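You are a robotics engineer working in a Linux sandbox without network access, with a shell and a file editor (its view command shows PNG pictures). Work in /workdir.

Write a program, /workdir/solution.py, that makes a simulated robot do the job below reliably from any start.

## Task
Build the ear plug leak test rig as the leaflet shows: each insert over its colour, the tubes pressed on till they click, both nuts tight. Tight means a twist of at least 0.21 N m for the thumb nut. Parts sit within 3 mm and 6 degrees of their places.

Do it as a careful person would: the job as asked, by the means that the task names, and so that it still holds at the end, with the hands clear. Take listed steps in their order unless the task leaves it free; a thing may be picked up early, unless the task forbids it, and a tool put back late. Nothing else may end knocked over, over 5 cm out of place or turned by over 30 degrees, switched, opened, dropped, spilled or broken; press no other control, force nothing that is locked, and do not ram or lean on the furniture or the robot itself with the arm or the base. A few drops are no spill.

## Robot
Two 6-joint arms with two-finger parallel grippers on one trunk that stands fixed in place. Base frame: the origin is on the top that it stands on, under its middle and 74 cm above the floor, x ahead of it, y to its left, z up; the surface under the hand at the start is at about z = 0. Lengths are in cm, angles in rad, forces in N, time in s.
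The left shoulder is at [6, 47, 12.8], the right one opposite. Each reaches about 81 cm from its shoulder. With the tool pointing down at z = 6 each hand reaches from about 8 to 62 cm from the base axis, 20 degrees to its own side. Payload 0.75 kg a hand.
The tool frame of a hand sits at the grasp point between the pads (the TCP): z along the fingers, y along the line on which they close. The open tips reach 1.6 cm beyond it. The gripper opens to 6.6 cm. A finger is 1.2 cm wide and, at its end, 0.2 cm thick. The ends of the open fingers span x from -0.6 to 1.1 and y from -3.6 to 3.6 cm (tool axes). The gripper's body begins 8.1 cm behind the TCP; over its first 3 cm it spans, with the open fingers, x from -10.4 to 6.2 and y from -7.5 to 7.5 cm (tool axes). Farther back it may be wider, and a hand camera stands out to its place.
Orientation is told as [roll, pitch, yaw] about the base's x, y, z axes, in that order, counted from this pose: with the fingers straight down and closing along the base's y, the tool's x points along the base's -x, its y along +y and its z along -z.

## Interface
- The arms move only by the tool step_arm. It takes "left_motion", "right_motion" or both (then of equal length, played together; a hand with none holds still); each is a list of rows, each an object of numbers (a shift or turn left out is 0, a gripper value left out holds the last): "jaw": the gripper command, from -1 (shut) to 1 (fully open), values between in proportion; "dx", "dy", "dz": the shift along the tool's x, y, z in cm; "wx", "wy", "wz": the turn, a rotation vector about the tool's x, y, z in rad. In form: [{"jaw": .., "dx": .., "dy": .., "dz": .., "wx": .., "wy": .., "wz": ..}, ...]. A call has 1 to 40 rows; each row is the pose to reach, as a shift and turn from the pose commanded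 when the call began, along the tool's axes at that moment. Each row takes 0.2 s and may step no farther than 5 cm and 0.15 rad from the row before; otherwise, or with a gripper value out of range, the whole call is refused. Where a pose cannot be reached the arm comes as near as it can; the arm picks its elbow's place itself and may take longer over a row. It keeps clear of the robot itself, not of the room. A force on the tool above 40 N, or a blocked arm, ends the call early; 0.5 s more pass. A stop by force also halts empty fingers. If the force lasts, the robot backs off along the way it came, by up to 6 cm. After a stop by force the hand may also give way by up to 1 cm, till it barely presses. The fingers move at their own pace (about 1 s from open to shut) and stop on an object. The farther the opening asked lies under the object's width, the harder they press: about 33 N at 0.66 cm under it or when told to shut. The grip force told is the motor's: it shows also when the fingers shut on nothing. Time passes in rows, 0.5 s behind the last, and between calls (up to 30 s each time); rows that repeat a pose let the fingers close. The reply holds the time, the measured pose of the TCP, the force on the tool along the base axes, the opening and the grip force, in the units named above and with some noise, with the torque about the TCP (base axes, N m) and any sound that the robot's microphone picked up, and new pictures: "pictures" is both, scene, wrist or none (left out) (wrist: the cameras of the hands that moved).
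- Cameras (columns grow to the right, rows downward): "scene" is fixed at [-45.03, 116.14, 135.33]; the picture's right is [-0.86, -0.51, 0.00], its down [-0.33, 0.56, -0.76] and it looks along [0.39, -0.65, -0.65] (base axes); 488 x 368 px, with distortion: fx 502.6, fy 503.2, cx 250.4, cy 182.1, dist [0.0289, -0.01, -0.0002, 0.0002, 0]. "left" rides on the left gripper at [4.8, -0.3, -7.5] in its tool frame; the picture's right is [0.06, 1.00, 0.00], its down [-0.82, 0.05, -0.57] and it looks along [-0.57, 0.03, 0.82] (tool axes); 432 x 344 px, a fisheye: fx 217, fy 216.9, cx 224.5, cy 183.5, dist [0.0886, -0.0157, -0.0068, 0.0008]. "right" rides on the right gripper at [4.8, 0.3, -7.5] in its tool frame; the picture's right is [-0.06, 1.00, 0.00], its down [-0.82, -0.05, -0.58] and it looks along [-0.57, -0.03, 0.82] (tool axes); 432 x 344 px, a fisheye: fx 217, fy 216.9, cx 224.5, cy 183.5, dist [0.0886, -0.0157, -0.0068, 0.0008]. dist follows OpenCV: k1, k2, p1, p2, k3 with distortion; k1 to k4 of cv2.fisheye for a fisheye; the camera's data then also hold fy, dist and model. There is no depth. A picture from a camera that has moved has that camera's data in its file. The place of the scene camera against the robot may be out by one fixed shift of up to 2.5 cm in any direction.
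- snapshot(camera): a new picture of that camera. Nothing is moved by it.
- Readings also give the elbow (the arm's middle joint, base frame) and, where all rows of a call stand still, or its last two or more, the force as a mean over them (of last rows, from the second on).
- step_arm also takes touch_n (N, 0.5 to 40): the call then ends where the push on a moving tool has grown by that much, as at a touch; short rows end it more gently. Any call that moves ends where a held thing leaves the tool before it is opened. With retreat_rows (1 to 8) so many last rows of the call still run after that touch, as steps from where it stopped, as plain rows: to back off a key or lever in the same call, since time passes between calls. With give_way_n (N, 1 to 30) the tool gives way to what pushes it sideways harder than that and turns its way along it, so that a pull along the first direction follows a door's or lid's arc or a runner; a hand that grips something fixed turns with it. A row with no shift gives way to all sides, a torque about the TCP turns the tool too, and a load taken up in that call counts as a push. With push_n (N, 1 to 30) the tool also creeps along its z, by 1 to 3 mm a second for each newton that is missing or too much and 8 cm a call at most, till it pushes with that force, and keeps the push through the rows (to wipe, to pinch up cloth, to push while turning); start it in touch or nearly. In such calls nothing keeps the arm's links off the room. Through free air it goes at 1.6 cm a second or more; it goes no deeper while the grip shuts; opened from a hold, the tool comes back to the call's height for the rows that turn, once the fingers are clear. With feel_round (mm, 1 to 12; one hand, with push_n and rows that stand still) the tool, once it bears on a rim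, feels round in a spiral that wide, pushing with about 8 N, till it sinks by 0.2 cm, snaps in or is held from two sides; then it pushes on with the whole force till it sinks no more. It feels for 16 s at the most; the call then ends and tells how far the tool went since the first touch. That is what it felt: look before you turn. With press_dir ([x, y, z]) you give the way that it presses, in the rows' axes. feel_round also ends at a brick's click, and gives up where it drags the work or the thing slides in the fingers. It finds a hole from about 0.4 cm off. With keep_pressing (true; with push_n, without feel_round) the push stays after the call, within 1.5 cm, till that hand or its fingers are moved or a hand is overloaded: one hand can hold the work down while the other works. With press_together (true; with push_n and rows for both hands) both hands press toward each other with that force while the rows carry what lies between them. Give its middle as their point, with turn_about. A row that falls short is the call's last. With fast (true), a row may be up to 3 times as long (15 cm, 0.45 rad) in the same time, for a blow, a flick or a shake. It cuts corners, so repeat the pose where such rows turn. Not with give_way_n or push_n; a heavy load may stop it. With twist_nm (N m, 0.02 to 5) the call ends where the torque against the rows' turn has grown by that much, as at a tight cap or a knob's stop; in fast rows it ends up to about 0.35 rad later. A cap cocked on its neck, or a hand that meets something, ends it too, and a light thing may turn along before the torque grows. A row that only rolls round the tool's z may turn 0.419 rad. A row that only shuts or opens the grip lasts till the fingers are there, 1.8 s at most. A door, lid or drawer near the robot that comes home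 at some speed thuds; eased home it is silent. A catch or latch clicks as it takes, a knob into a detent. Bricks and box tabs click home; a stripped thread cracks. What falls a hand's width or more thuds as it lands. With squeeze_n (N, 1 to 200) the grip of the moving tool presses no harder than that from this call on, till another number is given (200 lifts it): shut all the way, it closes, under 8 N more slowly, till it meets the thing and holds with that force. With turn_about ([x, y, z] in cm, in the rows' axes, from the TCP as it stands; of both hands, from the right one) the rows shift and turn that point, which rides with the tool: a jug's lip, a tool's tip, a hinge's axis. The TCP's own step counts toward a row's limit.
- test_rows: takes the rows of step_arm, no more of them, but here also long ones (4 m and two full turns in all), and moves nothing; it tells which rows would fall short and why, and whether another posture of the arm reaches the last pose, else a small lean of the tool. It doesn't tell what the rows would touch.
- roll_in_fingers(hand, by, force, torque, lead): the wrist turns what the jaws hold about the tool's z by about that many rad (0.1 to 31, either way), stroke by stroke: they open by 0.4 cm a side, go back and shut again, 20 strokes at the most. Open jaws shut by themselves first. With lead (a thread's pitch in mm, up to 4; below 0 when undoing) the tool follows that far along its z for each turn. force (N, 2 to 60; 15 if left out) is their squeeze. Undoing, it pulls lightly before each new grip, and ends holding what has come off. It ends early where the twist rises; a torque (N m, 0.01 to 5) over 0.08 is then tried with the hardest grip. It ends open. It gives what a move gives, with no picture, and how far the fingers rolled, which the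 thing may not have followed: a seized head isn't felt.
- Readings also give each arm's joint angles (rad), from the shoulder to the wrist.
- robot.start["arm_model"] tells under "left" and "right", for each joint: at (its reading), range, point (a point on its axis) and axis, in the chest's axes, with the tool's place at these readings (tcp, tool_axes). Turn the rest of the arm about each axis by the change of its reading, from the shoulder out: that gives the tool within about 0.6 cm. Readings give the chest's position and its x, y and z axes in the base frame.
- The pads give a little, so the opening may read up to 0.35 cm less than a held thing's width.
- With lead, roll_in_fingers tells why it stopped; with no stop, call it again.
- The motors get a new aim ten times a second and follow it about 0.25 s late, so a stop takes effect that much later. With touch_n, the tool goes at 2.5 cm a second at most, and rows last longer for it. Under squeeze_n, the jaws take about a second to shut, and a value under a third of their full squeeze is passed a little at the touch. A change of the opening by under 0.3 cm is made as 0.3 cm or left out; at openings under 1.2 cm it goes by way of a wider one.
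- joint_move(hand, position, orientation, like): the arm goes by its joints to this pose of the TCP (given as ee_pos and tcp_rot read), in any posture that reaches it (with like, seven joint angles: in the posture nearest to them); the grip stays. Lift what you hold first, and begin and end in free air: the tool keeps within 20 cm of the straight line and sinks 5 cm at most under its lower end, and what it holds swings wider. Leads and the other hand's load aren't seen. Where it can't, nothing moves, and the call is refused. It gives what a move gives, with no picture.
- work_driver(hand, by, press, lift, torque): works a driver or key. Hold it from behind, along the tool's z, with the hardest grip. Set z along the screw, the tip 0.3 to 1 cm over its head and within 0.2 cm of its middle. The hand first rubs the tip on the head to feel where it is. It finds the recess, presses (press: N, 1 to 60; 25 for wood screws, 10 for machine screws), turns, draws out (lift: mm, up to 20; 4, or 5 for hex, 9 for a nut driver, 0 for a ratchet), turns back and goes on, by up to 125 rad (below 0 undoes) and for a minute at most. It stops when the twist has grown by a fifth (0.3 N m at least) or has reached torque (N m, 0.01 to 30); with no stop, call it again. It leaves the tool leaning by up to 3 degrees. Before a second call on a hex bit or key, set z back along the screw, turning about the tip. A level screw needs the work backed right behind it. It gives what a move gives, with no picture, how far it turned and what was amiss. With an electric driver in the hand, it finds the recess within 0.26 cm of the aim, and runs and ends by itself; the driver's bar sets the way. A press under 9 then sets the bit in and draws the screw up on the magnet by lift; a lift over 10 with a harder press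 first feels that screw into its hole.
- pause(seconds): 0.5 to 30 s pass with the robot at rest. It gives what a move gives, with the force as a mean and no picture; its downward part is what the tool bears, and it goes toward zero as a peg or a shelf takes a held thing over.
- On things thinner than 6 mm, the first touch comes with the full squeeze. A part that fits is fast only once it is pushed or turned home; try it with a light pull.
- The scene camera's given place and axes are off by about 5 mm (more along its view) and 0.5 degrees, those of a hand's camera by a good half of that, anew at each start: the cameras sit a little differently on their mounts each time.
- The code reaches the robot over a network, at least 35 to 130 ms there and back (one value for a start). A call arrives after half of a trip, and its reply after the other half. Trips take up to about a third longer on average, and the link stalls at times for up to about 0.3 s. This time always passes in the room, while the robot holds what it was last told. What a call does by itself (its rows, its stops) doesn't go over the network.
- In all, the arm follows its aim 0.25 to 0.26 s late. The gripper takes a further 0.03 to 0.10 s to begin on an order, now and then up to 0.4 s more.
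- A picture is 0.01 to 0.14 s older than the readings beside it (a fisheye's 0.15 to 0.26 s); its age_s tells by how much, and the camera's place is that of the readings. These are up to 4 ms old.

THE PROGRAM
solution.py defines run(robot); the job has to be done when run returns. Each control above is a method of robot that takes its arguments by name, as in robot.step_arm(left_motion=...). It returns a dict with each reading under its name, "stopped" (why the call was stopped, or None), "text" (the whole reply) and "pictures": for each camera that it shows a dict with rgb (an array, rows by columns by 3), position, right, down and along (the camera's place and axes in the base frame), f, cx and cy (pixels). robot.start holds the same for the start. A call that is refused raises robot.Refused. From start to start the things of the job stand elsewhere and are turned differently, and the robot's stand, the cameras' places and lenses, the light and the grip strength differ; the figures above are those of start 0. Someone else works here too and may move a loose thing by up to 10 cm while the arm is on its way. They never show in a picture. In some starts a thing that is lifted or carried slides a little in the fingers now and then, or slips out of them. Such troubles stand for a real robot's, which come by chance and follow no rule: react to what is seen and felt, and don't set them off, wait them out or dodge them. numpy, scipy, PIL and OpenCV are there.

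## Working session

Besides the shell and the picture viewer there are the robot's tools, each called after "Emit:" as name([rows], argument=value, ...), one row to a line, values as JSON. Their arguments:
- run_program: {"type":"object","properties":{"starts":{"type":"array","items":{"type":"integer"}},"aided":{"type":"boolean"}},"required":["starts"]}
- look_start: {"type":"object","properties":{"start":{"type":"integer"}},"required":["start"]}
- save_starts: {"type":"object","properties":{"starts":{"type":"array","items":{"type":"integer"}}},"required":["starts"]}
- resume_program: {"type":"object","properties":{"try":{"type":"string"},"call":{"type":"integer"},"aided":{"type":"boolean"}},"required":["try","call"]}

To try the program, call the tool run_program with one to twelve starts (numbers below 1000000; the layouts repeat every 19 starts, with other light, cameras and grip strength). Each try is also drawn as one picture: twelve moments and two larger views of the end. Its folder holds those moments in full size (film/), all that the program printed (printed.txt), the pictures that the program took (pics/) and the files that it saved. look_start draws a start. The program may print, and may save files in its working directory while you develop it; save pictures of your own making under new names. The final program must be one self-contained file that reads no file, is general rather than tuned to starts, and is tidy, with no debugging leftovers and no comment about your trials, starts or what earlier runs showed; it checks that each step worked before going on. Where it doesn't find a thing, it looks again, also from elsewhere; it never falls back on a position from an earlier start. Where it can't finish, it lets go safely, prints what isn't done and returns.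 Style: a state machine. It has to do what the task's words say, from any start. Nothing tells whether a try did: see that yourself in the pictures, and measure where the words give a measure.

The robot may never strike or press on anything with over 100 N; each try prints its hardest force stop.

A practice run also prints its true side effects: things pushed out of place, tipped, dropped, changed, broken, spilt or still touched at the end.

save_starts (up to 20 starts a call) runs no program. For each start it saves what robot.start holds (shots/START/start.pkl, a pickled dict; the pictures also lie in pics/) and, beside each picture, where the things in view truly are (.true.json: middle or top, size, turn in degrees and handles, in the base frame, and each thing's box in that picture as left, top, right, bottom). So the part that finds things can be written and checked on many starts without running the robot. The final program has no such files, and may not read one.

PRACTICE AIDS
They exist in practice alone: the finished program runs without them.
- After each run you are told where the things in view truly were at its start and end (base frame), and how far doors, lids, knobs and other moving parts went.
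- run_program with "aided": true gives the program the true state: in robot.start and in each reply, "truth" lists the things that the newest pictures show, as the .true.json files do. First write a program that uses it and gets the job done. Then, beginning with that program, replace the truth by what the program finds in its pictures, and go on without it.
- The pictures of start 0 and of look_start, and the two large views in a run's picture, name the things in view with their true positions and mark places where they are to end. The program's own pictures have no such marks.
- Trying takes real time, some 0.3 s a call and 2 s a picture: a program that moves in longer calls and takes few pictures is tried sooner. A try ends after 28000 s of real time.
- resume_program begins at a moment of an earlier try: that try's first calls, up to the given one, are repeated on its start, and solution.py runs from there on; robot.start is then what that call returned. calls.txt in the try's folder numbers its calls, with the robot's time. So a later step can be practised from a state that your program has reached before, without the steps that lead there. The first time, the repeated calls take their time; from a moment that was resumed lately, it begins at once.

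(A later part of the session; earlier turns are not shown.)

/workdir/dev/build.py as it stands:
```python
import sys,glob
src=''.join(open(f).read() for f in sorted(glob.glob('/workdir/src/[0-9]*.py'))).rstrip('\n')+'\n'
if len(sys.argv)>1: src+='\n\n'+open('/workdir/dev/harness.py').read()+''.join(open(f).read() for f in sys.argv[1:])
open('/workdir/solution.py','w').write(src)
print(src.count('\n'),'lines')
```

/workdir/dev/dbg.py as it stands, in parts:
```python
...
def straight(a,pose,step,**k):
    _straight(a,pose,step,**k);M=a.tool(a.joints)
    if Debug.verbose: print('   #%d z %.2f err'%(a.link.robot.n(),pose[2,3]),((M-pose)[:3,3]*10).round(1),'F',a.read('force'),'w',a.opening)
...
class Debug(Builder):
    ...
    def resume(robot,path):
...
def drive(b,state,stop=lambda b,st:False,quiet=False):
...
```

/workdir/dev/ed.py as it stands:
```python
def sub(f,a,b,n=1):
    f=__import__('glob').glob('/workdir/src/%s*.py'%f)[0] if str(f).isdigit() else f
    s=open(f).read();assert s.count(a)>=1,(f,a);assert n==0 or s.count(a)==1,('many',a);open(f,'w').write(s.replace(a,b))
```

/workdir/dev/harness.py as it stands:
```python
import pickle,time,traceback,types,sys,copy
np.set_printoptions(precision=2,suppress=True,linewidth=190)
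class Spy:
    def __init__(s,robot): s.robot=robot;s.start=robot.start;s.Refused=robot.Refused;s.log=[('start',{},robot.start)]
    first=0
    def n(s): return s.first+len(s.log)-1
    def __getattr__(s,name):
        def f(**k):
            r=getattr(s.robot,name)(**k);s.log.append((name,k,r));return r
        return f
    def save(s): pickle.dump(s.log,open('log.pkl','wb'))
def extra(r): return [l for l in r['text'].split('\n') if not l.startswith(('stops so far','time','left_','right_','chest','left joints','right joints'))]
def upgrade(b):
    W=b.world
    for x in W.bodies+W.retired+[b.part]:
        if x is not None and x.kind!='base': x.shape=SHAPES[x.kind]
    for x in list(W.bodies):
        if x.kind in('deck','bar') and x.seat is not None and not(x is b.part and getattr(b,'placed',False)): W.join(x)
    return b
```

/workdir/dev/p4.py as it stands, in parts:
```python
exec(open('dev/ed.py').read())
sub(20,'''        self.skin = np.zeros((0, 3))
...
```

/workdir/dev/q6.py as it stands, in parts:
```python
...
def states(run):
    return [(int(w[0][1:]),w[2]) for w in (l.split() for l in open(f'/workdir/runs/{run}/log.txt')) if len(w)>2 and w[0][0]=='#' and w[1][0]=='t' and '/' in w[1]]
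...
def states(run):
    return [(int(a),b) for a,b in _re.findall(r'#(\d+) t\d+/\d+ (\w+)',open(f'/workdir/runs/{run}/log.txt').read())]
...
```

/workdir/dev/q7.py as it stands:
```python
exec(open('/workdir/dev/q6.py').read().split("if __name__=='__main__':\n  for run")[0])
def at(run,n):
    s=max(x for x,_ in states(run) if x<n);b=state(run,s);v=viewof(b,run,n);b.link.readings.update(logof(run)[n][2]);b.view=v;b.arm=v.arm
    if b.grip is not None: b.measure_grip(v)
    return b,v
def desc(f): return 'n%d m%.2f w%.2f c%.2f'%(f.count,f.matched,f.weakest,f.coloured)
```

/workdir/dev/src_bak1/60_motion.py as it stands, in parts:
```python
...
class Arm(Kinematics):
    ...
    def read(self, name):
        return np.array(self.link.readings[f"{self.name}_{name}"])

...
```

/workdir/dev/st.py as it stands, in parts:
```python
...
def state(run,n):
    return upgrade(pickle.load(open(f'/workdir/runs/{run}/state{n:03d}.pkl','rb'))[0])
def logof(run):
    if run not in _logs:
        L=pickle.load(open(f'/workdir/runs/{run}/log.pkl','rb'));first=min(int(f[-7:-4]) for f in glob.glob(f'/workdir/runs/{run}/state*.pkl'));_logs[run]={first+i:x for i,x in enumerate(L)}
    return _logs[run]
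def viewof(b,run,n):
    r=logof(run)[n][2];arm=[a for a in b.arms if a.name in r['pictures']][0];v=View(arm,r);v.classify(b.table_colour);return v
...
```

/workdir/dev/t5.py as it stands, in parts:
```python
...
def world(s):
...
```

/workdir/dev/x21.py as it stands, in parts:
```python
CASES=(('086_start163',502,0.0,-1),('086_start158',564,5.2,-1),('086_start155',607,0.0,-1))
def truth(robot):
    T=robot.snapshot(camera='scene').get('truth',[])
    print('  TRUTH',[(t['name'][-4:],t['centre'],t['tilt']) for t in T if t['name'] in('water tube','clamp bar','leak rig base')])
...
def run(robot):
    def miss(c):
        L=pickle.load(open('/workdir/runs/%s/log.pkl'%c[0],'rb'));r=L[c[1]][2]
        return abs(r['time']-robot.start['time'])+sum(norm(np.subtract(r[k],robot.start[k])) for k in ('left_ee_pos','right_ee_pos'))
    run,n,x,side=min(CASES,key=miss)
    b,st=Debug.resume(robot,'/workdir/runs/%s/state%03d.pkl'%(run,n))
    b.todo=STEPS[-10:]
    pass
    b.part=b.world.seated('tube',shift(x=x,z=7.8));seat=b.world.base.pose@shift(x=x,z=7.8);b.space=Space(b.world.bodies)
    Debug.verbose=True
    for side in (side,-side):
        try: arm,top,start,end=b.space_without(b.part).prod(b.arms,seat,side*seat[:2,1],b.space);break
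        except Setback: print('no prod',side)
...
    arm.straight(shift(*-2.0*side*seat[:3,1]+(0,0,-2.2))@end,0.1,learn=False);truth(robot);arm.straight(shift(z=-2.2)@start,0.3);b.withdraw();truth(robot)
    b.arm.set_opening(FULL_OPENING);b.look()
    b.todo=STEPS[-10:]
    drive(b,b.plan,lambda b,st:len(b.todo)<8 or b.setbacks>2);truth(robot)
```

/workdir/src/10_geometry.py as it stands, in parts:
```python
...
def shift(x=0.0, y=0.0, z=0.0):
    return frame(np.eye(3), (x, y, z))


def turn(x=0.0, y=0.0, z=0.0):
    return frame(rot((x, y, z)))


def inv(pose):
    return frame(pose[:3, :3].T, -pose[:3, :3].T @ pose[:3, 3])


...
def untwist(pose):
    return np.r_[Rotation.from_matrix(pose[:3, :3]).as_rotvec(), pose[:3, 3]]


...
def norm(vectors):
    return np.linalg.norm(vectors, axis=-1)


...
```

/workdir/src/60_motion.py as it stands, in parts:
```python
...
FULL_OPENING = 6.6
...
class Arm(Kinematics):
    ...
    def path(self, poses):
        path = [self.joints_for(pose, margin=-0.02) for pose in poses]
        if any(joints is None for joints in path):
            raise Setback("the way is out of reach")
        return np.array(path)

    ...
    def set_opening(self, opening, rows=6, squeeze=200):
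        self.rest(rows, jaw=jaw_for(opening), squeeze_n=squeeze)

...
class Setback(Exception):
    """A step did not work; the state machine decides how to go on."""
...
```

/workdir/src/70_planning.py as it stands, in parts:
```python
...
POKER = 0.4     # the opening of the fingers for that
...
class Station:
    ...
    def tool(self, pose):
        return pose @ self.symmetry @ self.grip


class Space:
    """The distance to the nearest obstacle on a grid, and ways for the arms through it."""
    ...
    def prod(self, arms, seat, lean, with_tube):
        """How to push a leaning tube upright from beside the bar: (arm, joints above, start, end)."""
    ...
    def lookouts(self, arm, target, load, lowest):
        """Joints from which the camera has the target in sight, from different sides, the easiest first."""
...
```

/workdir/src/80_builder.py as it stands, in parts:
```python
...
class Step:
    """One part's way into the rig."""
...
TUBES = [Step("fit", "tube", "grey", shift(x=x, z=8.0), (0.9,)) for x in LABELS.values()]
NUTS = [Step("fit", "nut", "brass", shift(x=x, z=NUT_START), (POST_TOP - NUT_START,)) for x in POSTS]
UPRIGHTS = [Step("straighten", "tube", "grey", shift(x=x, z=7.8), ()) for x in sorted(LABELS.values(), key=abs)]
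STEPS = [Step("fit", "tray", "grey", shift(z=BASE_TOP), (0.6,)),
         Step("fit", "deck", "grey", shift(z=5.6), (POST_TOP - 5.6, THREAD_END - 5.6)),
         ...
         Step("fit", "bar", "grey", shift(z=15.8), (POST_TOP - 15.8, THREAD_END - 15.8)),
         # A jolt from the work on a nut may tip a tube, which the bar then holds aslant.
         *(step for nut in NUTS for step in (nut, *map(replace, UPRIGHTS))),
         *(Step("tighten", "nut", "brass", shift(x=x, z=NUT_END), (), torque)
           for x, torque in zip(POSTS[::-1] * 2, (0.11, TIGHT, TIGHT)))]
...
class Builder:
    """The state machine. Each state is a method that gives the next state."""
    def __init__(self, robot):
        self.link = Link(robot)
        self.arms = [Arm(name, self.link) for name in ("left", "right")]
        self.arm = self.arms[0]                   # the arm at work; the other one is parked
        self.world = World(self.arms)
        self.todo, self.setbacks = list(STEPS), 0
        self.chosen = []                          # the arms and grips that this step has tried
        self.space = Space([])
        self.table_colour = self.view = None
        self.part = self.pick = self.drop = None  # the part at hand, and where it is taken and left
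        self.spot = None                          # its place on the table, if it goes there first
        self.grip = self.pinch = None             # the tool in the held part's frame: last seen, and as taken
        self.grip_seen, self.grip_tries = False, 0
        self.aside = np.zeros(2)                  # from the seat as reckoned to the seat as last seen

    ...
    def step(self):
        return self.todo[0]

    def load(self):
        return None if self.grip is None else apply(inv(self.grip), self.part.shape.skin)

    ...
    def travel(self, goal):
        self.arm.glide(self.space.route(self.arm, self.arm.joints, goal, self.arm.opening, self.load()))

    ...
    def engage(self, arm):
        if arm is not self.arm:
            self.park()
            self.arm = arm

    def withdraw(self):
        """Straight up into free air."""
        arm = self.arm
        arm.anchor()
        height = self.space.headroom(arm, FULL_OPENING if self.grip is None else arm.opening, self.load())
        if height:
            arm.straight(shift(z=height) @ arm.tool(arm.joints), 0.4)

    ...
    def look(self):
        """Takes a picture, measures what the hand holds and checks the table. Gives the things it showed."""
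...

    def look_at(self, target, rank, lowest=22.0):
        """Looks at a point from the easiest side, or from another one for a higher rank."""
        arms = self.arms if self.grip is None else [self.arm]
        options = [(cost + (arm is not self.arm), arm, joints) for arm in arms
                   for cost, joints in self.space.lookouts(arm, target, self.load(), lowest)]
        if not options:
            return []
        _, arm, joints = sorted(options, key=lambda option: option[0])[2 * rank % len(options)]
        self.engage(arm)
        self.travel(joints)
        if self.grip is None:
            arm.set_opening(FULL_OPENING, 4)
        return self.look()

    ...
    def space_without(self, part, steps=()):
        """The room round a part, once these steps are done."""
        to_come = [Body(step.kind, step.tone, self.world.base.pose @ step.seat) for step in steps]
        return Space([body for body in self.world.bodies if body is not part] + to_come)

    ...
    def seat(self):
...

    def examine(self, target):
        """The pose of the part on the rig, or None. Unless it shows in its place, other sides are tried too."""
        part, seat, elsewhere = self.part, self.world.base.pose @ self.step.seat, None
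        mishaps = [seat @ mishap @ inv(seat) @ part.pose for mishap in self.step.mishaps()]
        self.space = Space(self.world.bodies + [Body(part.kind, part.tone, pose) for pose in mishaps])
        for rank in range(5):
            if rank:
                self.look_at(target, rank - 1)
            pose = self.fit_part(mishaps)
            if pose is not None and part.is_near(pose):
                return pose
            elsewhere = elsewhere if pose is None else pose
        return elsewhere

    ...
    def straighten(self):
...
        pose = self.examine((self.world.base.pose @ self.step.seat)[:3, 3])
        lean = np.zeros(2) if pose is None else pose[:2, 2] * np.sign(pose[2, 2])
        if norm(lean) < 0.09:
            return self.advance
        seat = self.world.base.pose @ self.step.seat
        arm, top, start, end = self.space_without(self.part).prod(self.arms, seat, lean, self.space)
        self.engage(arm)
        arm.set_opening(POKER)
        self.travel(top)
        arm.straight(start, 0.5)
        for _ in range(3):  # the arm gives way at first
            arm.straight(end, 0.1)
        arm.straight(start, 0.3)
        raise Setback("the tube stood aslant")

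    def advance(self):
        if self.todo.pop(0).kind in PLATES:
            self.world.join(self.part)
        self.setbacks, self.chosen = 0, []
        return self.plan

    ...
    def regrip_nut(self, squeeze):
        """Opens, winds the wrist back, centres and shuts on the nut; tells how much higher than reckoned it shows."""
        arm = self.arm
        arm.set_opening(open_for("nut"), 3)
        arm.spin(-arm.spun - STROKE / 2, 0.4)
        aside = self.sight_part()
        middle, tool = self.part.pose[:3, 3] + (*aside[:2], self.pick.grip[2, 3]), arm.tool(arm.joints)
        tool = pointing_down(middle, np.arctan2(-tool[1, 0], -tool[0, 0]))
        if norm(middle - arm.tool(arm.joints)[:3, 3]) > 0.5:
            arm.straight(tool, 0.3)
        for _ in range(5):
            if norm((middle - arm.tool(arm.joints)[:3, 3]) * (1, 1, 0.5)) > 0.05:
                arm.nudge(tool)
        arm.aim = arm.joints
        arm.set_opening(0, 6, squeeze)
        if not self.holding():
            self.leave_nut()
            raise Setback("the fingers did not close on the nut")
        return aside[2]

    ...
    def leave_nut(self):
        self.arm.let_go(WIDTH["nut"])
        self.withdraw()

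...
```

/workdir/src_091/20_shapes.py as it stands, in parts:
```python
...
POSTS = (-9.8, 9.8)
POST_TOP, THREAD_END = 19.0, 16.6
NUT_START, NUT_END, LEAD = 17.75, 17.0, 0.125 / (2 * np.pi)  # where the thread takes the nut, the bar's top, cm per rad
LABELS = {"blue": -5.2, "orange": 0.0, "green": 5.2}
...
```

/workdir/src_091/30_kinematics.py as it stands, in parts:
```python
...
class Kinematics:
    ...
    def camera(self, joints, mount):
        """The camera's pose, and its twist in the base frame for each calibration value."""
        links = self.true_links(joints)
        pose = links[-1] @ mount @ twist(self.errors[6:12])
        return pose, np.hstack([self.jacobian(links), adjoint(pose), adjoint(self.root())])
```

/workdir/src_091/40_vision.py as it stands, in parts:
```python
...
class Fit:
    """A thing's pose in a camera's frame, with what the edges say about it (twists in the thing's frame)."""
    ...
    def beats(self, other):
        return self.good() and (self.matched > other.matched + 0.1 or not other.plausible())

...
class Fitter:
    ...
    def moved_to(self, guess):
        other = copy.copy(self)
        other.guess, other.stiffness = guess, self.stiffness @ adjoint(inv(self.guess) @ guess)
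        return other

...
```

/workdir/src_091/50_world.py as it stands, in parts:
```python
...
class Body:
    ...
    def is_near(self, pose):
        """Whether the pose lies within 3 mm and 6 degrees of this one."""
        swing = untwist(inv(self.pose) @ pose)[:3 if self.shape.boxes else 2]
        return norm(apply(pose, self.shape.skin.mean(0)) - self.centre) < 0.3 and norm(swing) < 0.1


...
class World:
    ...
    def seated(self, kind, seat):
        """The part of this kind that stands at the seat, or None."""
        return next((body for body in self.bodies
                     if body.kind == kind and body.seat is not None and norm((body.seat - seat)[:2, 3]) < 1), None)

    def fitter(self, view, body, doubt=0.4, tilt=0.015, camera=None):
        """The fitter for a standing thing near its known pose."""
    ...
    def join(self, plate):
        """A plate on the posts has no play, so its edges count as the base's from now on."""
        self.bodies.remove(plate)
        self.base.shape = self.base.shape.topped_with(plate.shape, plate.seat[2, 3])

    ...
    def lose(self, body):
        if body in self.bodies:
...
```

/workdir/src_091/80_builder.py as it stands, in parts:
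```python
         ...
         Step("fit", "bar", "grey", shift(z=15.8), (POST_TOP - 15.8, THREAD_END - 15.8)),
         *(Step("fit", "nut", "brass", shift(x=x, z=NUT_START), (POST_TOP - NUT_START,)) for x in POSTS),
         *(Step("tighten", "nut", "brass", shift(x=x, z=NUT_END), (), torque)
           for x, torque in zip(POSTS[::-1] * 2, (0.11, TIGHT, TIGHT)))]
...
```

```bash
cd /workdir && R=runs/100_start163; python dev/mont.py dev/m.png 3 0.6 $R/v512.jpg $R/v515.jpg $R/v519.jpg $R/v523.jpg $R/v526.jpg $R/v537.jpg; sed -n 215,347p src/50_world.py | grep -n "def update" -A42
```

```text
92:    def update(self, view):
93-        """Checks the standing things against a new view. Gives those that it showed; drops those that are gone."""
94-        camera, shown = view.camera(), []
95-        for body in [body for body in self.bodies if body.seat is None and norm(body.centre - camera[:3, 3]) < 42]:
96-            fitter = self.fitter(view, body)
97-            fit = fitter.run()
98-            if fit.plausible():
99-                miss = untwist(inv(fit.pose) @ fitter.guess) - fit.target
100-                moved = miss @ fit.information @ miss > 60
101-                if moved and not (fit.good() if body.kind in WIDTH else fit.sure()):
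102-                    continue
103-                if moved:
104-                    self.forget(body)
105-                if fit.good():
106-                    self.note(view, body, fit)
107-                if fit.good() or body is not self.base:
108-                    shown.append(body)
109-            elif (body.kind in WIDTH and fitter.share(fitter.guess, "table") > 0.6
110-                  and norm(body.centre - camera[:3, 3]) < 2 * camera[2, 3]):
111-                self.lose(body)
112-        self.solve()
113-        return shown
114-
115-    def base_as_seen(self, view):
116-        """The base's pose as the newest view has it: the calibration leaves a millimetre or so in each posture."""
117-        fit, to_camera = self.base.sightings[-1][-1], inv(view.camera())
118-        miss = untwist(inv(fit.pose) @ to_camera @ self.base.pose) - fit.target
119-        scatter = adjoint(inv(fit.pose)) * ([0.004] * 3 + [0.15] * 3)
120-        gain = scatter @ scatter.T @ fit.information
121-        return self.base.pose @ twist(-np.linalg.solve(np.eye(6) + gain, gain @ miss))
122-
123-    def remove(self, body):
124-        self.forget(body)
125-        self.bodies.remove(body)
126-
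127-    def lose(self, body):
128-        if body in self.bodies:
129-            self.remove(body)
130-        self.unfound.append((body.kind, body.tone))
131-        self.last_seen[body.kind, body.tone] = body.centre
132-
133-
```

View /workdir/dev/m.png

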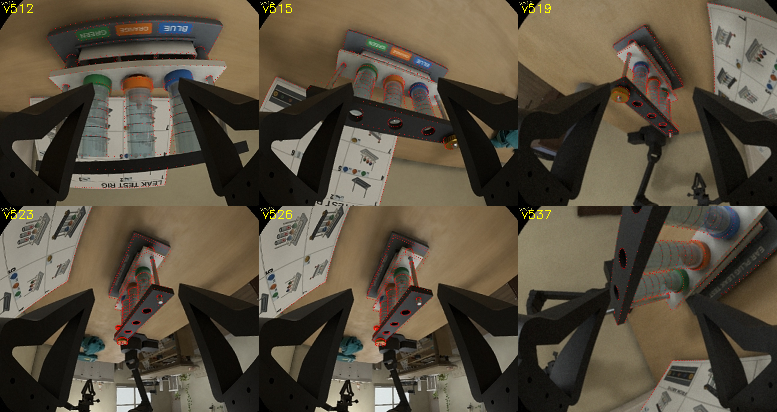

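```bash
cd /workdir && python - <<'E'
exec(open('dev/ed.py').read())
sub(80,'''    def look_at(self, target, rank, lowest=22.0):
        """Looks at a point from the easiest side, or from another one for a higher rank."""
        arms = self.arms if self.grip is None else [self.arm]
        options = [(cost + (arm is not self.arm), arm, joints) for arm in arms
                   for cost, joints in self.space.lookouts(arm, target, self.load(), lowest)]
''','''    def look_at(self, target, rank, lowest=22.0, across=(0, 0, 0)):
        """Looks at a point from the easiest side, or another for a higher rank; across a line, if one is given."""
        arms = self.arms if self.grip is None else [self.arm]
        options = [(cost + (arm is not self.arm) + abs((arm.tool(joints)[:3, 3] - target) @ across), arm, joints)
                   for arm in arms for cost, joints in self.space.lookouts(arm, target, self.load(), lowest)]
''')
sub(80,"def examine(self, target):","def examine(self, target, **options):")
sub(80,"self.look_at(target, rank - 1)","self.look_at(target, rank - 1, **options)")
sub(80,'''        pose = self.examine((self.world.base.pose @ self.step.seat)[:3, 3])
        lean =''','''        seat = self.world.base.pose @ self.step.seat
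        pose = self.examine(seat[:3, 3], across=seat[:3, 0])
        lean =''')
sub(80,'''        seat = self.world.base.pose @ self.step.seat
        arm, top, start, end =''','''        arm, top, start, end =''')
s=open('dev/x21.py').read()
s=s.replace("('086_start163',502,0.0,-1)","('086_start163',502,5.2,1)").replace("Debug.verbose=True","pass")
s=s.replace("    pass\n    b.part=","    drive(b,b.plan,lambda b,st:len(b.todo)<8,quiet=True);print(*[l for l in open('log.txt') if 'fit n' in l or 'look' in l])\n    b.part=")
s=s.replace("drive(b,b.plan,lambda b,st:len(b.todo)<8 or b.setbacks>2);truth(robot)","drive(b,b.plan,lambda b,st:len(b.todo)<8 or b.setbacks>2,quiet=True);print(*[l for l in open('log.txt') if 'fit n' in l or 'look' in l or 'SETB' in l]);truth(robot)")
open('dev/x21.py','w').write(s)
E
python dev/build.py dev/dbg.py dev/x21.py; grep -n "def straighten" -A18 src/80_builder.py
```

```text
2400 lines
585:    def straighten(self):
586-        """Looks under the bar; a tube that leans there is pushed upright with the fingertips, and looked at again."""
587-        seat = self.world.base.pose @ self.step.seat
588-        pose = self.examine(seat[:3, 3], across=seat[:3, 0])
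589-        lean = np.zeros(2) if pose is None else pose[:2, 2] * np.sign(pose[2, 2])
590-        if norm(lean) < 0.09:
591-            return self.advance
592-        arm, top, start, end = self.space_without(self.part).prod(self.arms, seat, lean, self.space)
593-        self.engage(arm)
594-        arm.set_opening(POKER)
595-        self.travel(top)
596-        arm.straight(start, 0.5)
597-        for _ in range(3):  # the arm gives way at first
598-            arm.straight(end, 0.1)
599-        arm.straight(start, 0.3)
600-        raise Setback("the tube stood aslant")
601-
602-    def advance(self):
603-        if self.todo.pop(0).kind in PLATES:
```

Emit:
resume_program(try="086_start163", call=502, aided=true)

```text
start 163: the program ran to its end; ended at 1635 s after 95 calls; force stops 0; side effects: none; picture: runs/101_start163/film.png
truly, at the start (base frame, cm): leak rig base middle [27.5, -0.9, 9.5], turned -86.0 degrees; drip tray middle [17.5, -4.0, 1.3], turned -90.0 degrees; deck plate middle [23.8, 20.7, 0.5], turned 160.0 degrees; canal insert middle [25.2, -18.2, 2.2], turned -79.0 degrees; canal insert middle [35.9, -23.7, 2.2], turned -121.0 degrees; canal insert middle [41.4, 30.0, 2.2], turned -80.0 degrees; clamp bar middle [28.1, -40.0, 0.6], turned -20.0 degrees; water tube middle [9.0, -23.4, 1.5], turned -176.0 degrees; water tube middle [7.1, -10.4, 1.5], turned -50.0 degrees; water tube middle [37.9, 0.6, 1.5], turned 176.0 degrees; thumb nut middle [19.2, 33.7, 0.8], turned 57.0 degrees; thumb nut middle [10.2, -2.8, 0.8], turned 1.0 degrees; teal swim shirt middle [28.3, 62.0, 3.0], its own corners (two of the hem, then the upper outer ends) [[20.6, 64.1, 0.2], [27.2, 59.1, 0.5], [27.1, 53.4, 0.1], [22.8, 70.9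, 0.1]], the middle of its top edge [38.2, 59.5, 0.9], 18% lying open; leak rig leaflet middle [53.8, -11.1, 13.3], turned -95.0 degrees
truly, at the end (base frame, cm): leak rig base middle [27.5, -0.8, 9.5], turned -86.0 degrees; drip tray middle [27.5, -0.7, 3.0], turned -86.0 degrees; deck plate middle [27.5, -0.9, 6.1], turned 94.0 degrees; canal insert middle [27.1, 4.3, 7.8], turned -6.0 degrees; canal insert middle [27.5, -0.9, 7.8], turned -70.0 degrees; canal insert middle [30.9, -5.9, 8.1], turned -95.0 degrees; clamp bar middle [27.5, -0.8, 16.4], turned 94.0 degrees; water tube middle [27.5, -0.9, 11.8], turned -121.0 degrees; water tube middle [27.1, 4.3, 11.8], turned 34.0 degrees; water tube middle [26.9, -5.5, 8.1], turned 85.0 degrees; thumb nut middle [26.7, 8.9, 17.8], turned 122.0 degrees; leak rig leaflet middle [53.8, -11.1, 13.3], turned -95.0 degrees
left 7 real 58 s

     fit n 0 m 0.00 None False
    #507 look Bl
      fit n 70 m 0.63 [-0.  0.] True
      fit n 64 m 0.64 [-2.  1.] False
    #510 look Bl
      fit n 66 m 0.64 [-0.  0.] True
      fit n 63 m 0.63 [-1. -2.] False
    #513 look Bl
      fit n 67 m 0.43 [ 13. -24.] False
    #517 look B
      fit n 44 m 0.64 [-0. -0.] True

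  TRUTH [('base', [27.5, -0.8, 9.5], 0), (' bar', [27.5, -0.8, 16.8], 5), ('tube', [27.4, -0.8, 11.8], 0), ('tube', [27.1, 4.4, 11.8], 180), ('tube', [26.1, -5.1, 12.1], 19)]
  TRUTH [('base', [27.5, -0.8, 9.5], 0), (' bar', [27.5, -0.8, 16.8], 5), ('tube', [27.5, -0.8, 11.8], 0), ('tube', [27.1, 4.4, 11.8], 180), ('tube', [26.1, -5.1, 12.1], 19)]
   #527 look B
left 7 real 380 s
#550 straighten tube: the tube stood aslant
     fit n 72 m 0.83 [-0. -0.] True
      fit n 57 m 0.81 [-0.  0.] True
      fit n 88 m 0.45 [ -5. -11.] False
    #530 look Bl base d -4.4 5.3 0.5
      fit n 67 m 0.09 None False
    #534 look 
      fit n 44 m 0.11 [ -9. -17.] False
    #538 look Bl base d 0.4 -0.4 0.1
      fit n 72 m 0.11 [  7. -24.] False
    #542 look 
      fit n 44 m 0.14 None False
 SETBACK Setback (straighten the tube at x = 5.2): the tube stood aslant
    #553 look l
      fit n 69 m 0.14 [-12. -14.] False
    #556 look Bl base d -0.1 -0.7 -0.0
      fit n 70 m 0.10 None False
    #560 look 
      fit n 45 m 0.09 [-10. -15.] False
    #564 look Bl
      fit n 71 m 0.10 None False
    #568 look 
      fit n 44 m 0.11 [-10. -15.] False
 SETBACK Setback (straighten the tube at x = 5.2): the tube stood aslant
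    #579 look Bl base d 3.1 -3.9 -0.6
      fit n 70 m 0.20 None False
    #582 look Bl base d 0.4 -0.3 -0.0
      fit n 70 m 0.17 None False
    #586 look B base d 0.1 0.4 -0.1
      fit n 56 m 0.38 None False
    #590 look Bl
      fit n 65 m 0.20 None False
    #594 look B
      fit n 44 m 0.25 [3. 0.] False

  TRUTH [('base', [27.5, -0.8, 9.5], 0), (' bar', [27.5, -0.8, 16.4], 0), ('tube', [27.5, -0.9, 11.8], 0), ('tube', [27.1, 4.3, 11.8], 180), ('tube', [26.9, -5.5, 8.1], 90)]
```

```bash
cd /workdir && python - <<'E'
exec(open('dev/ed.py').read())
sub(80,'''NUTS = [Step("fit", "nut", "brass", shift(x=x, z=NUT_START), (POST_TOP - NUT_START,)) for x in POSTS]
UPRIGHTS = [Step("straighten", "tube", "grey", shift(x=x, z=7.8), ()) for x in sorted(LABELS.values(), key=abs)]
''','''UPRIGHTS = [Step("straighten", "tube", "grey", shift(x=x, z=7.8), ()) for x in LABELS.values()]
''')
sub(80,'''         # A jolt from the work on a nut may tip a tube, which the bar then holds aslant.
         *(step for nut in NUTS for step in (nut, *map(replace, UPRIGHTS))),
''','''         *(Step("fit", "nut", "brass", shift(x=x, z=NUT_START), (POST_TOP - NUT_START,)) for x in POSTS),
''')
s=open('src/80_builder.py').read()
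a=s.index('    def examine(');z=s.index('    def advance(')
s=s[:a]+'''    def examine(self, target, **options):
        """The poses in which the part shows on the rig: in the newest picture, and then from other sides."""
        part, seat = self.part, self.world.base.pose @ self.step.seat
        mishaps = [seat @ mishap @ inv(seat) @ part.pose for mishap in self.step.mishaps()]
        self.space = Space(self.world.bodies + [Body(part.kind, part.tone, pose) for pose in mishaps])
        for rank in range(5):
            if rank:
                self.look_at(target, rank - 1, **options)
            if (pose := self.fit_part(mishaps)) is not None:
                yield pose

    def check(self):
        """Looks whether the part stands in its place; from all sides before it is taken up again."""
        part, pose = self.part, None
        for pose in self.examine(part.centre):
            if part.is_near(pose):
                return {"tube": self.press, "nut": self.run_down}.get(part.kind, self.advance)
        part.seat = None
        if pose is None:
            self.world.lose(part)
        else:
            part.pose, part.fallen = pose, True
        self.doubt_tubes()
        raise Setback("the part is not in its place")

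    def doubt_tubes(self):
        """A nut that stays too high may bear on the bar, which a tipped tube holds up. So the tubes come first, once."""
        if self.step.kind == "nut" and self.step is not self.hindered:
            self.hindered = self.step
            self.todo[:0] = UPRIGHTS

    def straighten(self):
        """Looks under the bar; a tube that leans there is pushed upright with the fingertips, and looked at again."""
        seat, leans = self.world.base.pose @ self.step.seat, []
        for pose in itertools.islice(self.examine(seat[:3, 3], lowest=17.0, across=seat[:3, 0]), 3):
            leans.append(pose[:2, 2] * np.sign(pose[2, 2]))
            if norm(leans[-1]) < 0.09:
                return self.advance
        if not leans:
            return self.advance
        arm, top, start, end = self.space_without(self.part).prod(self.arms, seat, np.median(leans, axis=0), self.space)
        self.engage(arm)
        arm.set_opening(POKER)
        self.travel(top)
        arm.straight(start, 0.5)
        for _ in range(3):  # the arm gives way at first
            arm.straight(end, 0.1)
        arm.straight(start, 0.3)
        raise Setback("the tube stood aslant")

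'''+s[z:]
open('src/80_builder.py','w').write(s)
sub(80,'''        self.leave_nut()
        raise Setback("the nut does not go down its thread")''','''        self.leave_nut()
        self.doubt_tubes()
        raise Setback("the nut does not go down its thread")''')
sub(80,'''        self.space = Space([])
''','''        self.hindered = None                      # the last nut's step for which the tubes were looked at again
        self.space = Space([])
''')
open('dev/x21.py','w').write('''CASES=(('086_start163',502,0.0,-1),('086_start158',564,5.2,-1),('086_start155',607,0.0,1))
def truth(robot):
    T=robot.snapshot(camera='scene').get('truth',[])
    print('  TRUTH',[(t['name'][-4:],t['centre'],t['tilt']) for t in T if t['name'] in('water tube','clamp bar')])
_fp=Builder.fit_part
def fit_part(b,mishaps=()):
    p=_fp(b,mishaps)
    if b.step.verb=='straighten' or b.part.seat is None or mishaps==[]:
        f=b.world.fitter(b.view,b.part,0.1).run()
        print('     fit',b.step,'n %d m %.2f'%(f.count,f.matched),None if p is None else ((inv(b.world.base.pose)@p)[:2,2]*np.sign(p[2,2])*57).round(0),p is not None and b.part.is_near(p))
    return p
Builder.fit_part=fit_part
def run(robot):
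    def miss(c):
        L=pickle.load(open('/workdir/runs/%s/log.pkl'%c[0],'rb'));r=L[c[1]][2]
        return abs(r['time']-robot.start['time'])+sum(norm(np.subtract(r[k],robot.start[k])) for k in ('left_ee_pos','right_ee_pos'))
    run,n,x,side=min(CASES,key=miss)
    b,st=Debug.resume(robot,'/workdir/runs/%s/state%03d.pkl'%(run,n))
    b.part=b.world.seated('tube',shift(x=x,z=7.8));seat=b.world.base.pose@shift(x=x,z=7.8);b.space=Space(b.world.bodies)
    arm,top,start,end=b.space_without(b.part).prod(b.arms,seat,side*seat[:2,1],b.space)
    b.engage(arm);arm.set_opening(POKER);b.travel(top);arm.straight(shift(z=-2.2)@start,0.5)
    for d in np.arange(1.3,2.6,0.2):
        arm.straight(shift(*-d*side*seat[:3,1]+(0,0,-2.2))@end,0.1,learn=False)
        T=robot.snapshot(camera='scene').get('truth',[])
        if max(min(t['tilt'],180-t['tilt']) for t in T if t['name']=='water tube')>=12: break
    arm.straight(shift(z=-2.2)@start,0.3);b.withdraw();truth(robot)
    b.arm.set_opening(FULL_OPENING);b.look()
    drive(b,b.plan,lambda b,st:len(b.todo)<4 or b.setbacks>4,quiet=True);print(*[l for l in open('log.txt') if 'fit straig' in l or 'base d' in l or 'SETB' in l]);truth(robot)
''')
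E
python dev/build.py dev/dbg.py dev/x21.py
```

```text
2407 lines
```

Emit:
resume_program(try="086_start163", call=502, aided=true)

```text
start 163: the program ran to its end; ended at 1629 s after 156 calls; force stops 0; side effects: none; picture: runs/102_start163/film.png
truly, at the start (base frame, cm): leak rig base middle [27.5, -0.9, 9.5], turned -86.0 degrees; drip tray middle [17.5, -4.0, 1.3], turned -90.0 degrees; deck plate middle [23.8, 20.7, 0.5], turned 160.0 degrees; canal insert middle [25.2, -18.2, 2.2], turned -79.0 degrees; canal insert middle [35.9, -23.7, 2.2], turned -121.0 degrees; canal insert middle [41.4, 30.0, 2.2], turned -80.0 degrees; clamp bar middle [28.1, -40.0, 0.6], turned -20.0 degrees; water tube middle [9.0, -23.4, 1.5], turned -176.0 degrees; water tube middle [7.1, -10.4, 1.5], turned -50.0 degrees; water tube middle [37.9, 0.6, 1.5], turned 176.0 degrees; thumb nut middle [19.2, 33.7, 0.8], turned 57.0 degrees; thumb nut middle [10.2, -2.8, 0.8], turned 1.0 degrees; teal swim shirt middle [28.3, 62.0, 3.0], its own corners (two of the hem, then the upper outer ends) [[20.6, 64.1, 0.2], [27.2, 59.1, 0.5], [27.1, 53.4, 0.1], [22.8, 70.9, 0.1]], the middle of its top edge [38.2, 59.5, 0.9], 18% lying open; leak rig leaflet middle [53.8, -11.1, 13.3], turned -95.0 degrees
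truly, at the end (base frame, cm): leak rig base middle [28.5, -0.8, 9.5], turned -84.0 degrees; drip tray middle [28.6, -0.7, 3.0], turned -84.0 degrees; deck plate middle [28.6, -0.9, 6.2], turned 96.0 degrees; canal insert middle [28.2, 4.3, 7.8], turned -5.0 degrees; canal insert middle [28.9, -0.9, 7.9], turned -73.0 degrees; canal insert middle [29.4, -6.0, 7.9], turned -162.0 degrees; clamp bar middle [28.5, -0.8, 16.6], turned 96.0 degrees; water tube middle [29.5, -0.8, 11.9], turned -126.0 degrees; water tube middle [28.6, 4.4, 11.8], turned 36.0 degrees; water tube middle [29.7, -6.0, 11.8], turned -9.0 degrees; thumb nut middle [29.6, -10.6, 18.1], turned -73.0 degrees; thumb nut middle [27.5, 8.9, 17.8], turned 123.0 degrees; leak rig leaflet middle [53.8, -11.1, 13.3], turned -95.0 degrees; teal swim shirt middle [28.3, 62.0, 3.0], its own corners (two of the hem, then the upper outer ends) [[20.6, 64.1, 0.2], [27.2, 59.1, 0.5], [27.1, 53.4, 0.1], [22.8, 70.9, 0.1]], the middle of its top edge [38.2, 59.5, 0.9], 18% lying open
  TRUTH [(' bar', [27.5, -0.8, 16.8], 6), ('tube', [28.7, -0.8, 12.1], 12), ('tube', [27.2, 4.4, 11.8], 180), ('tube', [27.9, -6.0, 11.8], 0)]
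   #516 look Bl
left 3 real 550 s
#626 run_down nut: the arm has stopped (stopped in row 15 (right hand): the held thing le
#642 run_down nut: the arm has stopped (stopped in row 9 (right hand): the held thing lef
   #557 look Bl base d -0.9 1.0 0.4
    #559 look Bl base d -2.3 0.7 -1.2 miss [[0.66, -1.42, 3.54]] Fz -1.1
    #581 look Bl base d -0.3 -1.9 1.1
    #585 look Bl base d -1.2 -2.5 -0.2
 0.06    #594 look Bl base d 0.9 0.4 -0.0
 0.07    #600 look B base d 0.6 -0.1 -0.5
 0.11    #606 look B base d 0.8 -0.4 -0.3
 0.09    #612 look B base d 0.5 0.5 -0.0
 SETBACK Setback (fit the nut at x = 9.8): the arm has stopped (stopped in row 15 (right hand): the held thing left the tool; the commanded pose is now the measured one)
    #630 look Bl base d 12.0 5.0 -0.0
    #634 look Bl base d -0.0 -1.2 -0.1
 SETBACK Setback (fit the nut at x = 9.8): the arm has stopped (stopped in row 9 (right hand): the held thing left the tool; the commanded pose is now the measured one)
    #646 look Bl base d -11.3 8.3 3.1

  TRUTH [(' bar', [28.5, -0.8, 16.6], 1), ('tube', [29.5, -0.8, 11.9], 9), ('tube', [28.6, 4.4, 11.8], 175), ('tube', [29.7, -6.0, 11.8], 5)]
```

```bash
cd /workdir && grep -n "def join" -A14 src/50_world.py; grep -n "def hides" -A22 src/20_shapes.py; grep -n "class Fit\b\|class Fit(" -A34 src/40_vision.py | cut -c1-150; grep -n "def edges" -A22 src/40_vision.py | cut -c1-160; grep -n "def states\|def state\|def viewof\|def logof" -A7 dev/q6.py | cut -c1-200 | head -40
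```

```text
221:    def join(self, plate):
222-        """A plate on the posts has no play, so its edges count as the base's from now on."""
223-        self.bodies.remove(plate)
224-        self.base.shape = self.base.shape.topped_with(plate.shape, plate.seat[2, 3])
225-
226-    def refind_base(self, view):
227-        """Moves the rig to another place, if the view shows it there clearly better."""
228-        known, unmoved = self.base.pose, self.fitter(view, self.base).run()
229-        for pose in [known] + self.bases_from_labels(view):
230-            self.move_rig(pose)
231-            fit = self.fitter(view, self.base, 1.0).run(thorough=True)
232-            if fit.sure() and fit.beats(unmoved):
233-                self.forget(self.base)
234-                self.note(view, self.base, fit)
235-                self.solve(4)
73:    def hides(self, eye, points, grow=-0.04):
74-        """Which of the points the thing covers, seen from the eye."""
75-        rays = points - eye
76-        rays = np.where(abs(rays) < 1e-9, 1e-9, rays)
77-        hidden = np.zeros(len(points), bool)
78-        for low, high in self.boxes:
79-            a, b = (low - grow - eye) / rays, (high + grow - eye) / rays
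80-            hidden |= np.maximum(np.minimum(a, b).max(1), 0) < np.minimum(np.maximum(a, b).min(1), 1)
81-        for x, radius, bottom, top in self.rods:
82-            origin, square = eye[:2] - [x, 0], (rays[:, :2] ** 2).sum(1)
83-            middle = -rays[:, :2] @ origin / square
84-            half = np.sqrt(np.maximum(middle ** 2 - (origin @ origin - (radius + grow) ** 2) / square, 0))
85-            a, b = (bottom - grow - eye[2]) / rays[:, 2], (top + grow - eye[2]) / rays[:, 2]
86-            enter, leave = np.maximum(middle - half, np.minimum(a, b)), np.minimum(middle + half, np.maximum(a, b))
87-            hidden |= np.maximum(enter, 0) < np.minimum(leave, 1)
88-        return hidden
89-
90-    def distance(self, points):
91-        """Signed distance of each point from the thing."""
92-        excess = [abs(points - (low + high) / 2) - (high - low) / 2 for low, high in self.boxes]
93-        excess += [np.c_[np.hypot(points[:, 0] - x, points[:, 1]) - radius,
94-                         abs(points[:, 2] - (bottom + top) / 2) - (top - bottom) / 2]
95-                   for x, radius, bottom, top in self.rods]
112:class Fit:
113-    """A thing's pose in a camera's frame, with what the edges say about it (twists in the thing's frame)."""
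114-    pose: np.ndarray
115-    information: np.ndarray = None
116-    target: np.ndarray = None
117-    count: int = 0       # edge points in sight
118-    matched: float = 0   # the share of them that lies on an edge
119-    weakest: float = 0   # that share for the edges of the worst direction or end
120-    coloured: float = 0  # the share of the surface in sight that has the thing's colour
121-    whole: bool = False  # both ends are in sight
122-
123-    def plausible(self):
124-        """Enough for a thing that is expected just there."""
125-        return self.count >= 20 and self.matched > 0.45 and self.weakest > 0.33
126-
127-    def good(self):
128-        crisp = self.count >= 45 and self.matched > 0.72 and self.weakest > 0.5
129-        return self.plausible() and self.matched > 0.55 and (self.coloured > 0.5 or crisp)
130-
131-    def sure(self):
132-        """Enough to move the whole rig by."""
133-        return self.good() and self.count > 80 and self.matched > 0.7
134-
135-    def beats(self, other):
136-        return self.good() and (self.matched > other.matched + 0.1 or not other.plausible())
137-
138-    def merit(self):
139-        return self.count * self.matched * self.good()
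140-
141-
142-class Fitter:
143-    """Fits one shape to one view, near a guess. All poses are in the camera's frame."""
144-
145-    EDGE_SIGMA = 0.7
146-
163:    def edges(self, pose):
164-        eye = inv(pose)[:3, 3]
165-        points, tangents, printed = self.shape.outline(eye)
166-        seen = ~self.shape.hides(eye, points) & self.in_sight(apply(pose, points))
167-        points, tangents = points[seen], tangents[seen]
168-        pixels = self.view.project(apply(pose, points))
169-        slopes = np.stack([self.view.project(apply(pose, points + 0.01 * axis)) - pixels for axis in np.eye(3)], 1) / 0.01
170-        along = np.einsum("nk,nkd->nd", tangents, slopes)
171-        normals = unit(along)[:, ::-1] * (-1, 1)
172-        pull = np.einsum("nkd,nd->nk", slopes, normals)
173-        edges = Edges(points, abs(tangents).argmax(1), printed[seen], pixels, normals, np.c_[np.cross(points, pull), pull])
174-        return Edges(*(column[norm(along) > 0.22 * norm(pull)] for column in edges))  # none that is seen end on
175-
176-    def surface(self, pose):
177-        """Points a little inside the thing that nothing else covers."""
178-        middle = self.shape.skin.mean(0)
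179-        points = middle + 0.75 * (self.shape.skin[self.shape.skin[:, 2] < 9] - middle)
180-        return points[self.in_sight(apply(pose, points))]
181-
182-    def refine(self, pose, reaches=(4, 3, 2, 2)):
183-        prior = self.stiffness.T @ self.stiffness
184-        for reach in reaches:
185-            points, runs, printed, pixels, normals, jacobian = self.edges(pose)
2:def states(run):
3-    return [(int(w[0][1:]),w[2]) for w in (l.split() for l in open(f'/workdir/runs/{run}/log.txt')) if len(w)>2 and w[0][0]=='#' and w[1][0]=='t' and '/' in w[1]]
4-import re as _re
5:def states(run):
6-    return [(int(a),b) for a,b in _re.findall(r'#(\d+) t\d+/\d+ (\w+)',open(f'/workdir/runs/{run}/log.txt').read())]
7-if __name__=='__main__':
8-  for run in sys.argv[1:]:
9-    S=states(run);L=logof(run)
10-    for (s,nm),(e,_) in zip(S,S[1:]):
11-        if nm not in('run_down','tighten'): continue
12-        b=state(run,s);o=[];ang=0;prev=None
```

```bash
cd /workdir && python dev/build.py dev/dbg.py >/dev/null; grep -n "def state(\|def viewof\|def logof" -A6 dev/q*.py dev/*.py 2>/dev/null | grep -v "^--" | sort -u | cut -c1-220 | head -24; cat > dev/q14.py <<'E'
exec(open('/workdir/dev/q7.py').read())
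def barfit(b,v):
    w=b.world;bar=Body('bar','grey',w.base.pose@shift(z=15.8));C=v.camera();out=[]
    ft=w.fitter(v,bar,0.3,0.012);ft.blockers=[x for x in ft.blockers if x[0] is not w.base.shape];flat=ft.run()
    ft=w.fitter(v,bar,0.4,0.08);ft.blockers=[x for x in ft.blockers if x[0] is not w.base.shape]
    fits=[ft.moved_to(inv(C)@bar.pose@shift(z=0.4*(r!=0))@turn(x=r)@turn(y=p)).run() for r,p in((0,0),(.1,.04),(.1,-.04),(-.1,.04),(-.1,-.04))]
    f=max(fits,key=Fit.merit);t=untwist(inv(bar.pose)@C@f.pose)
    return 'n%d %.2f>%.2f r%.0f p%.1f z%.1f%s'%(f.count,flat.matched,f.matched,t[0]*57,t[1]*57,t[5],'!' if f.beats(flat) else '')
for run in sys.argv[1:]:
    S=states(run);L=logof(run);print(run)
    for (s,nm),(e,_) in zip(S,S[1:]):
        if nm=='run_down':
            b=state(run,s);ns=[n for n in range(s,e+1) if os.path.exists(f'/workdir/runs/{run}/v{n:03d}.jpg')];o=[]
            for n in (ns[0],ns[1],ns[2],ns[-1]):
                v=viewof(b,run,n);o.append(barfit(b,v))
            print('  ',s,' | '.join(o))
E
sed -i '1a import os' dev/q14.py; time python dev/q14.py 086_start153 086_start154 086_start155 086_start156
```

```text
dev/st.py-10-    return _logs[run]
dev/st.py-12-    r=logof(run)[n][2];arm=[a for a in b.arms if a.name in r['pictures']][0];v=View(arm,r);v.classify(b.table_colour);return v
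dev/st.py-13-def draw(v,items,box=None,k=3,gamma=0.7):
dev/st.py-14-    o=cv2.resize((255*(v.lens['rgb'][...,::-1]/255.)**gamma).astype(np.uint8),None,fx=k,fy=k,interpolation=cv2.INTER_CUBIC)
dev/st.py-15-    for s,p in items:
dev/st.py-16-        f=Fitter(v,s,'grey',p,p,np.ones(6));_,_,pr,px,nm,_=f.edges(p)
dev/st.py-17-        if not len(px): continue
dev/st.py-6-    return upgrade(pickle.load(open(f'/workdir/runs/{run}/state{n:03d}.pkl','rb'))[0])
dev/st.py-8-    if run not in _logs:
dev/st.py-9-        L=pickle.load(open(f'/workdir/runs/{run}/log.pkl','rb'));first=min(int(f[-7:-4]) for f in glob.glob(f'/workdir/runs/{run}/state*.pkl'));_logs[run]={first+i:x for i,x in enumerate(L)}
dev/st.py:11:def viewof(b,run,n):
dev/st.py:5:def state(run,n):
dev/st.py:7:def logof(run):
086_start153
   615 n39 0.74>0.95 r4 p-3.0 z0.3! | n54 0.77>0.87 r6 p-1.9 z0.4 | n52 0.71>0.75 r8 p-0.3 z0.4 | n41 0.53>0.73 r1 p-0.5 z0.2!
   722 n37 0.68>0.95 r7 p5.0 z0.6! | n139 0.94>0.94 r0 p0.0 z0.0 | n115 0.97>0.97 r0 p-0.0 z0.0 | n106 0.95>0.96 r0 p0.0 z0.0
086_start154
   548 n67 0.89>0.90 r1 p-0.1 z0.1 | n53 0.80>0.85 r-6 p-1.3 z0.3 | n53 0.70>0.75 r-8 p-0.5 z0.3 | n52 0.71>0.75 r-9 p-0.2 z0.2
   663 n72 0.86>0.86 r0 p0.6 z0.0 | n133 0.89>0.89 r0 p0.1 z0.0 | n97 0.97>0.97 r0 p0.1 z0.0 | n96 0.95>0.96 r-0 p0.1 z0.0
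086_start155
   537 n187 0.91>0.92 r-1 p-0.4 z-0.0 | n55 0.82>0.85 r-5 p-1.1 z0.2 | n52 0.80>0.71 r-4 p-1.2 z0.2 | n48 0.69>0.77 r-4 p-0.9 z0.2
   665 n37 0.71>0.76 r4 p1.2 z0.1 | n139 0.94>0.96 r1 p-0.1 z0.0 | n105 0.95>0.95 r0 p-0.0 z0.0 | n103 0.97>0.97 r0 p0.0 z0.0
086_start156
   490 n60 0.82>0.82 r2 p0.2 z-0.0 | n57 0.76>0.77 r-6 p-0.8 z0.2 | n55 0.72>0.75 r-7 p-0.0 z0.2 | n50 0.75>0.74 r-7 p-0.8 z0.3
   612 n61 0.90>0.90 r1 p-0.2 z0.0 | n135 0.94>0.95 r0 p-0.1 z-0.0 | n102 0.97>0.97 r0 p-0.0 z0.0 | n97 0.96>0.95 r0 p-0.1 z0.0
real	0m16.319s
user	0m15.367s
sys	0m0.767s
```

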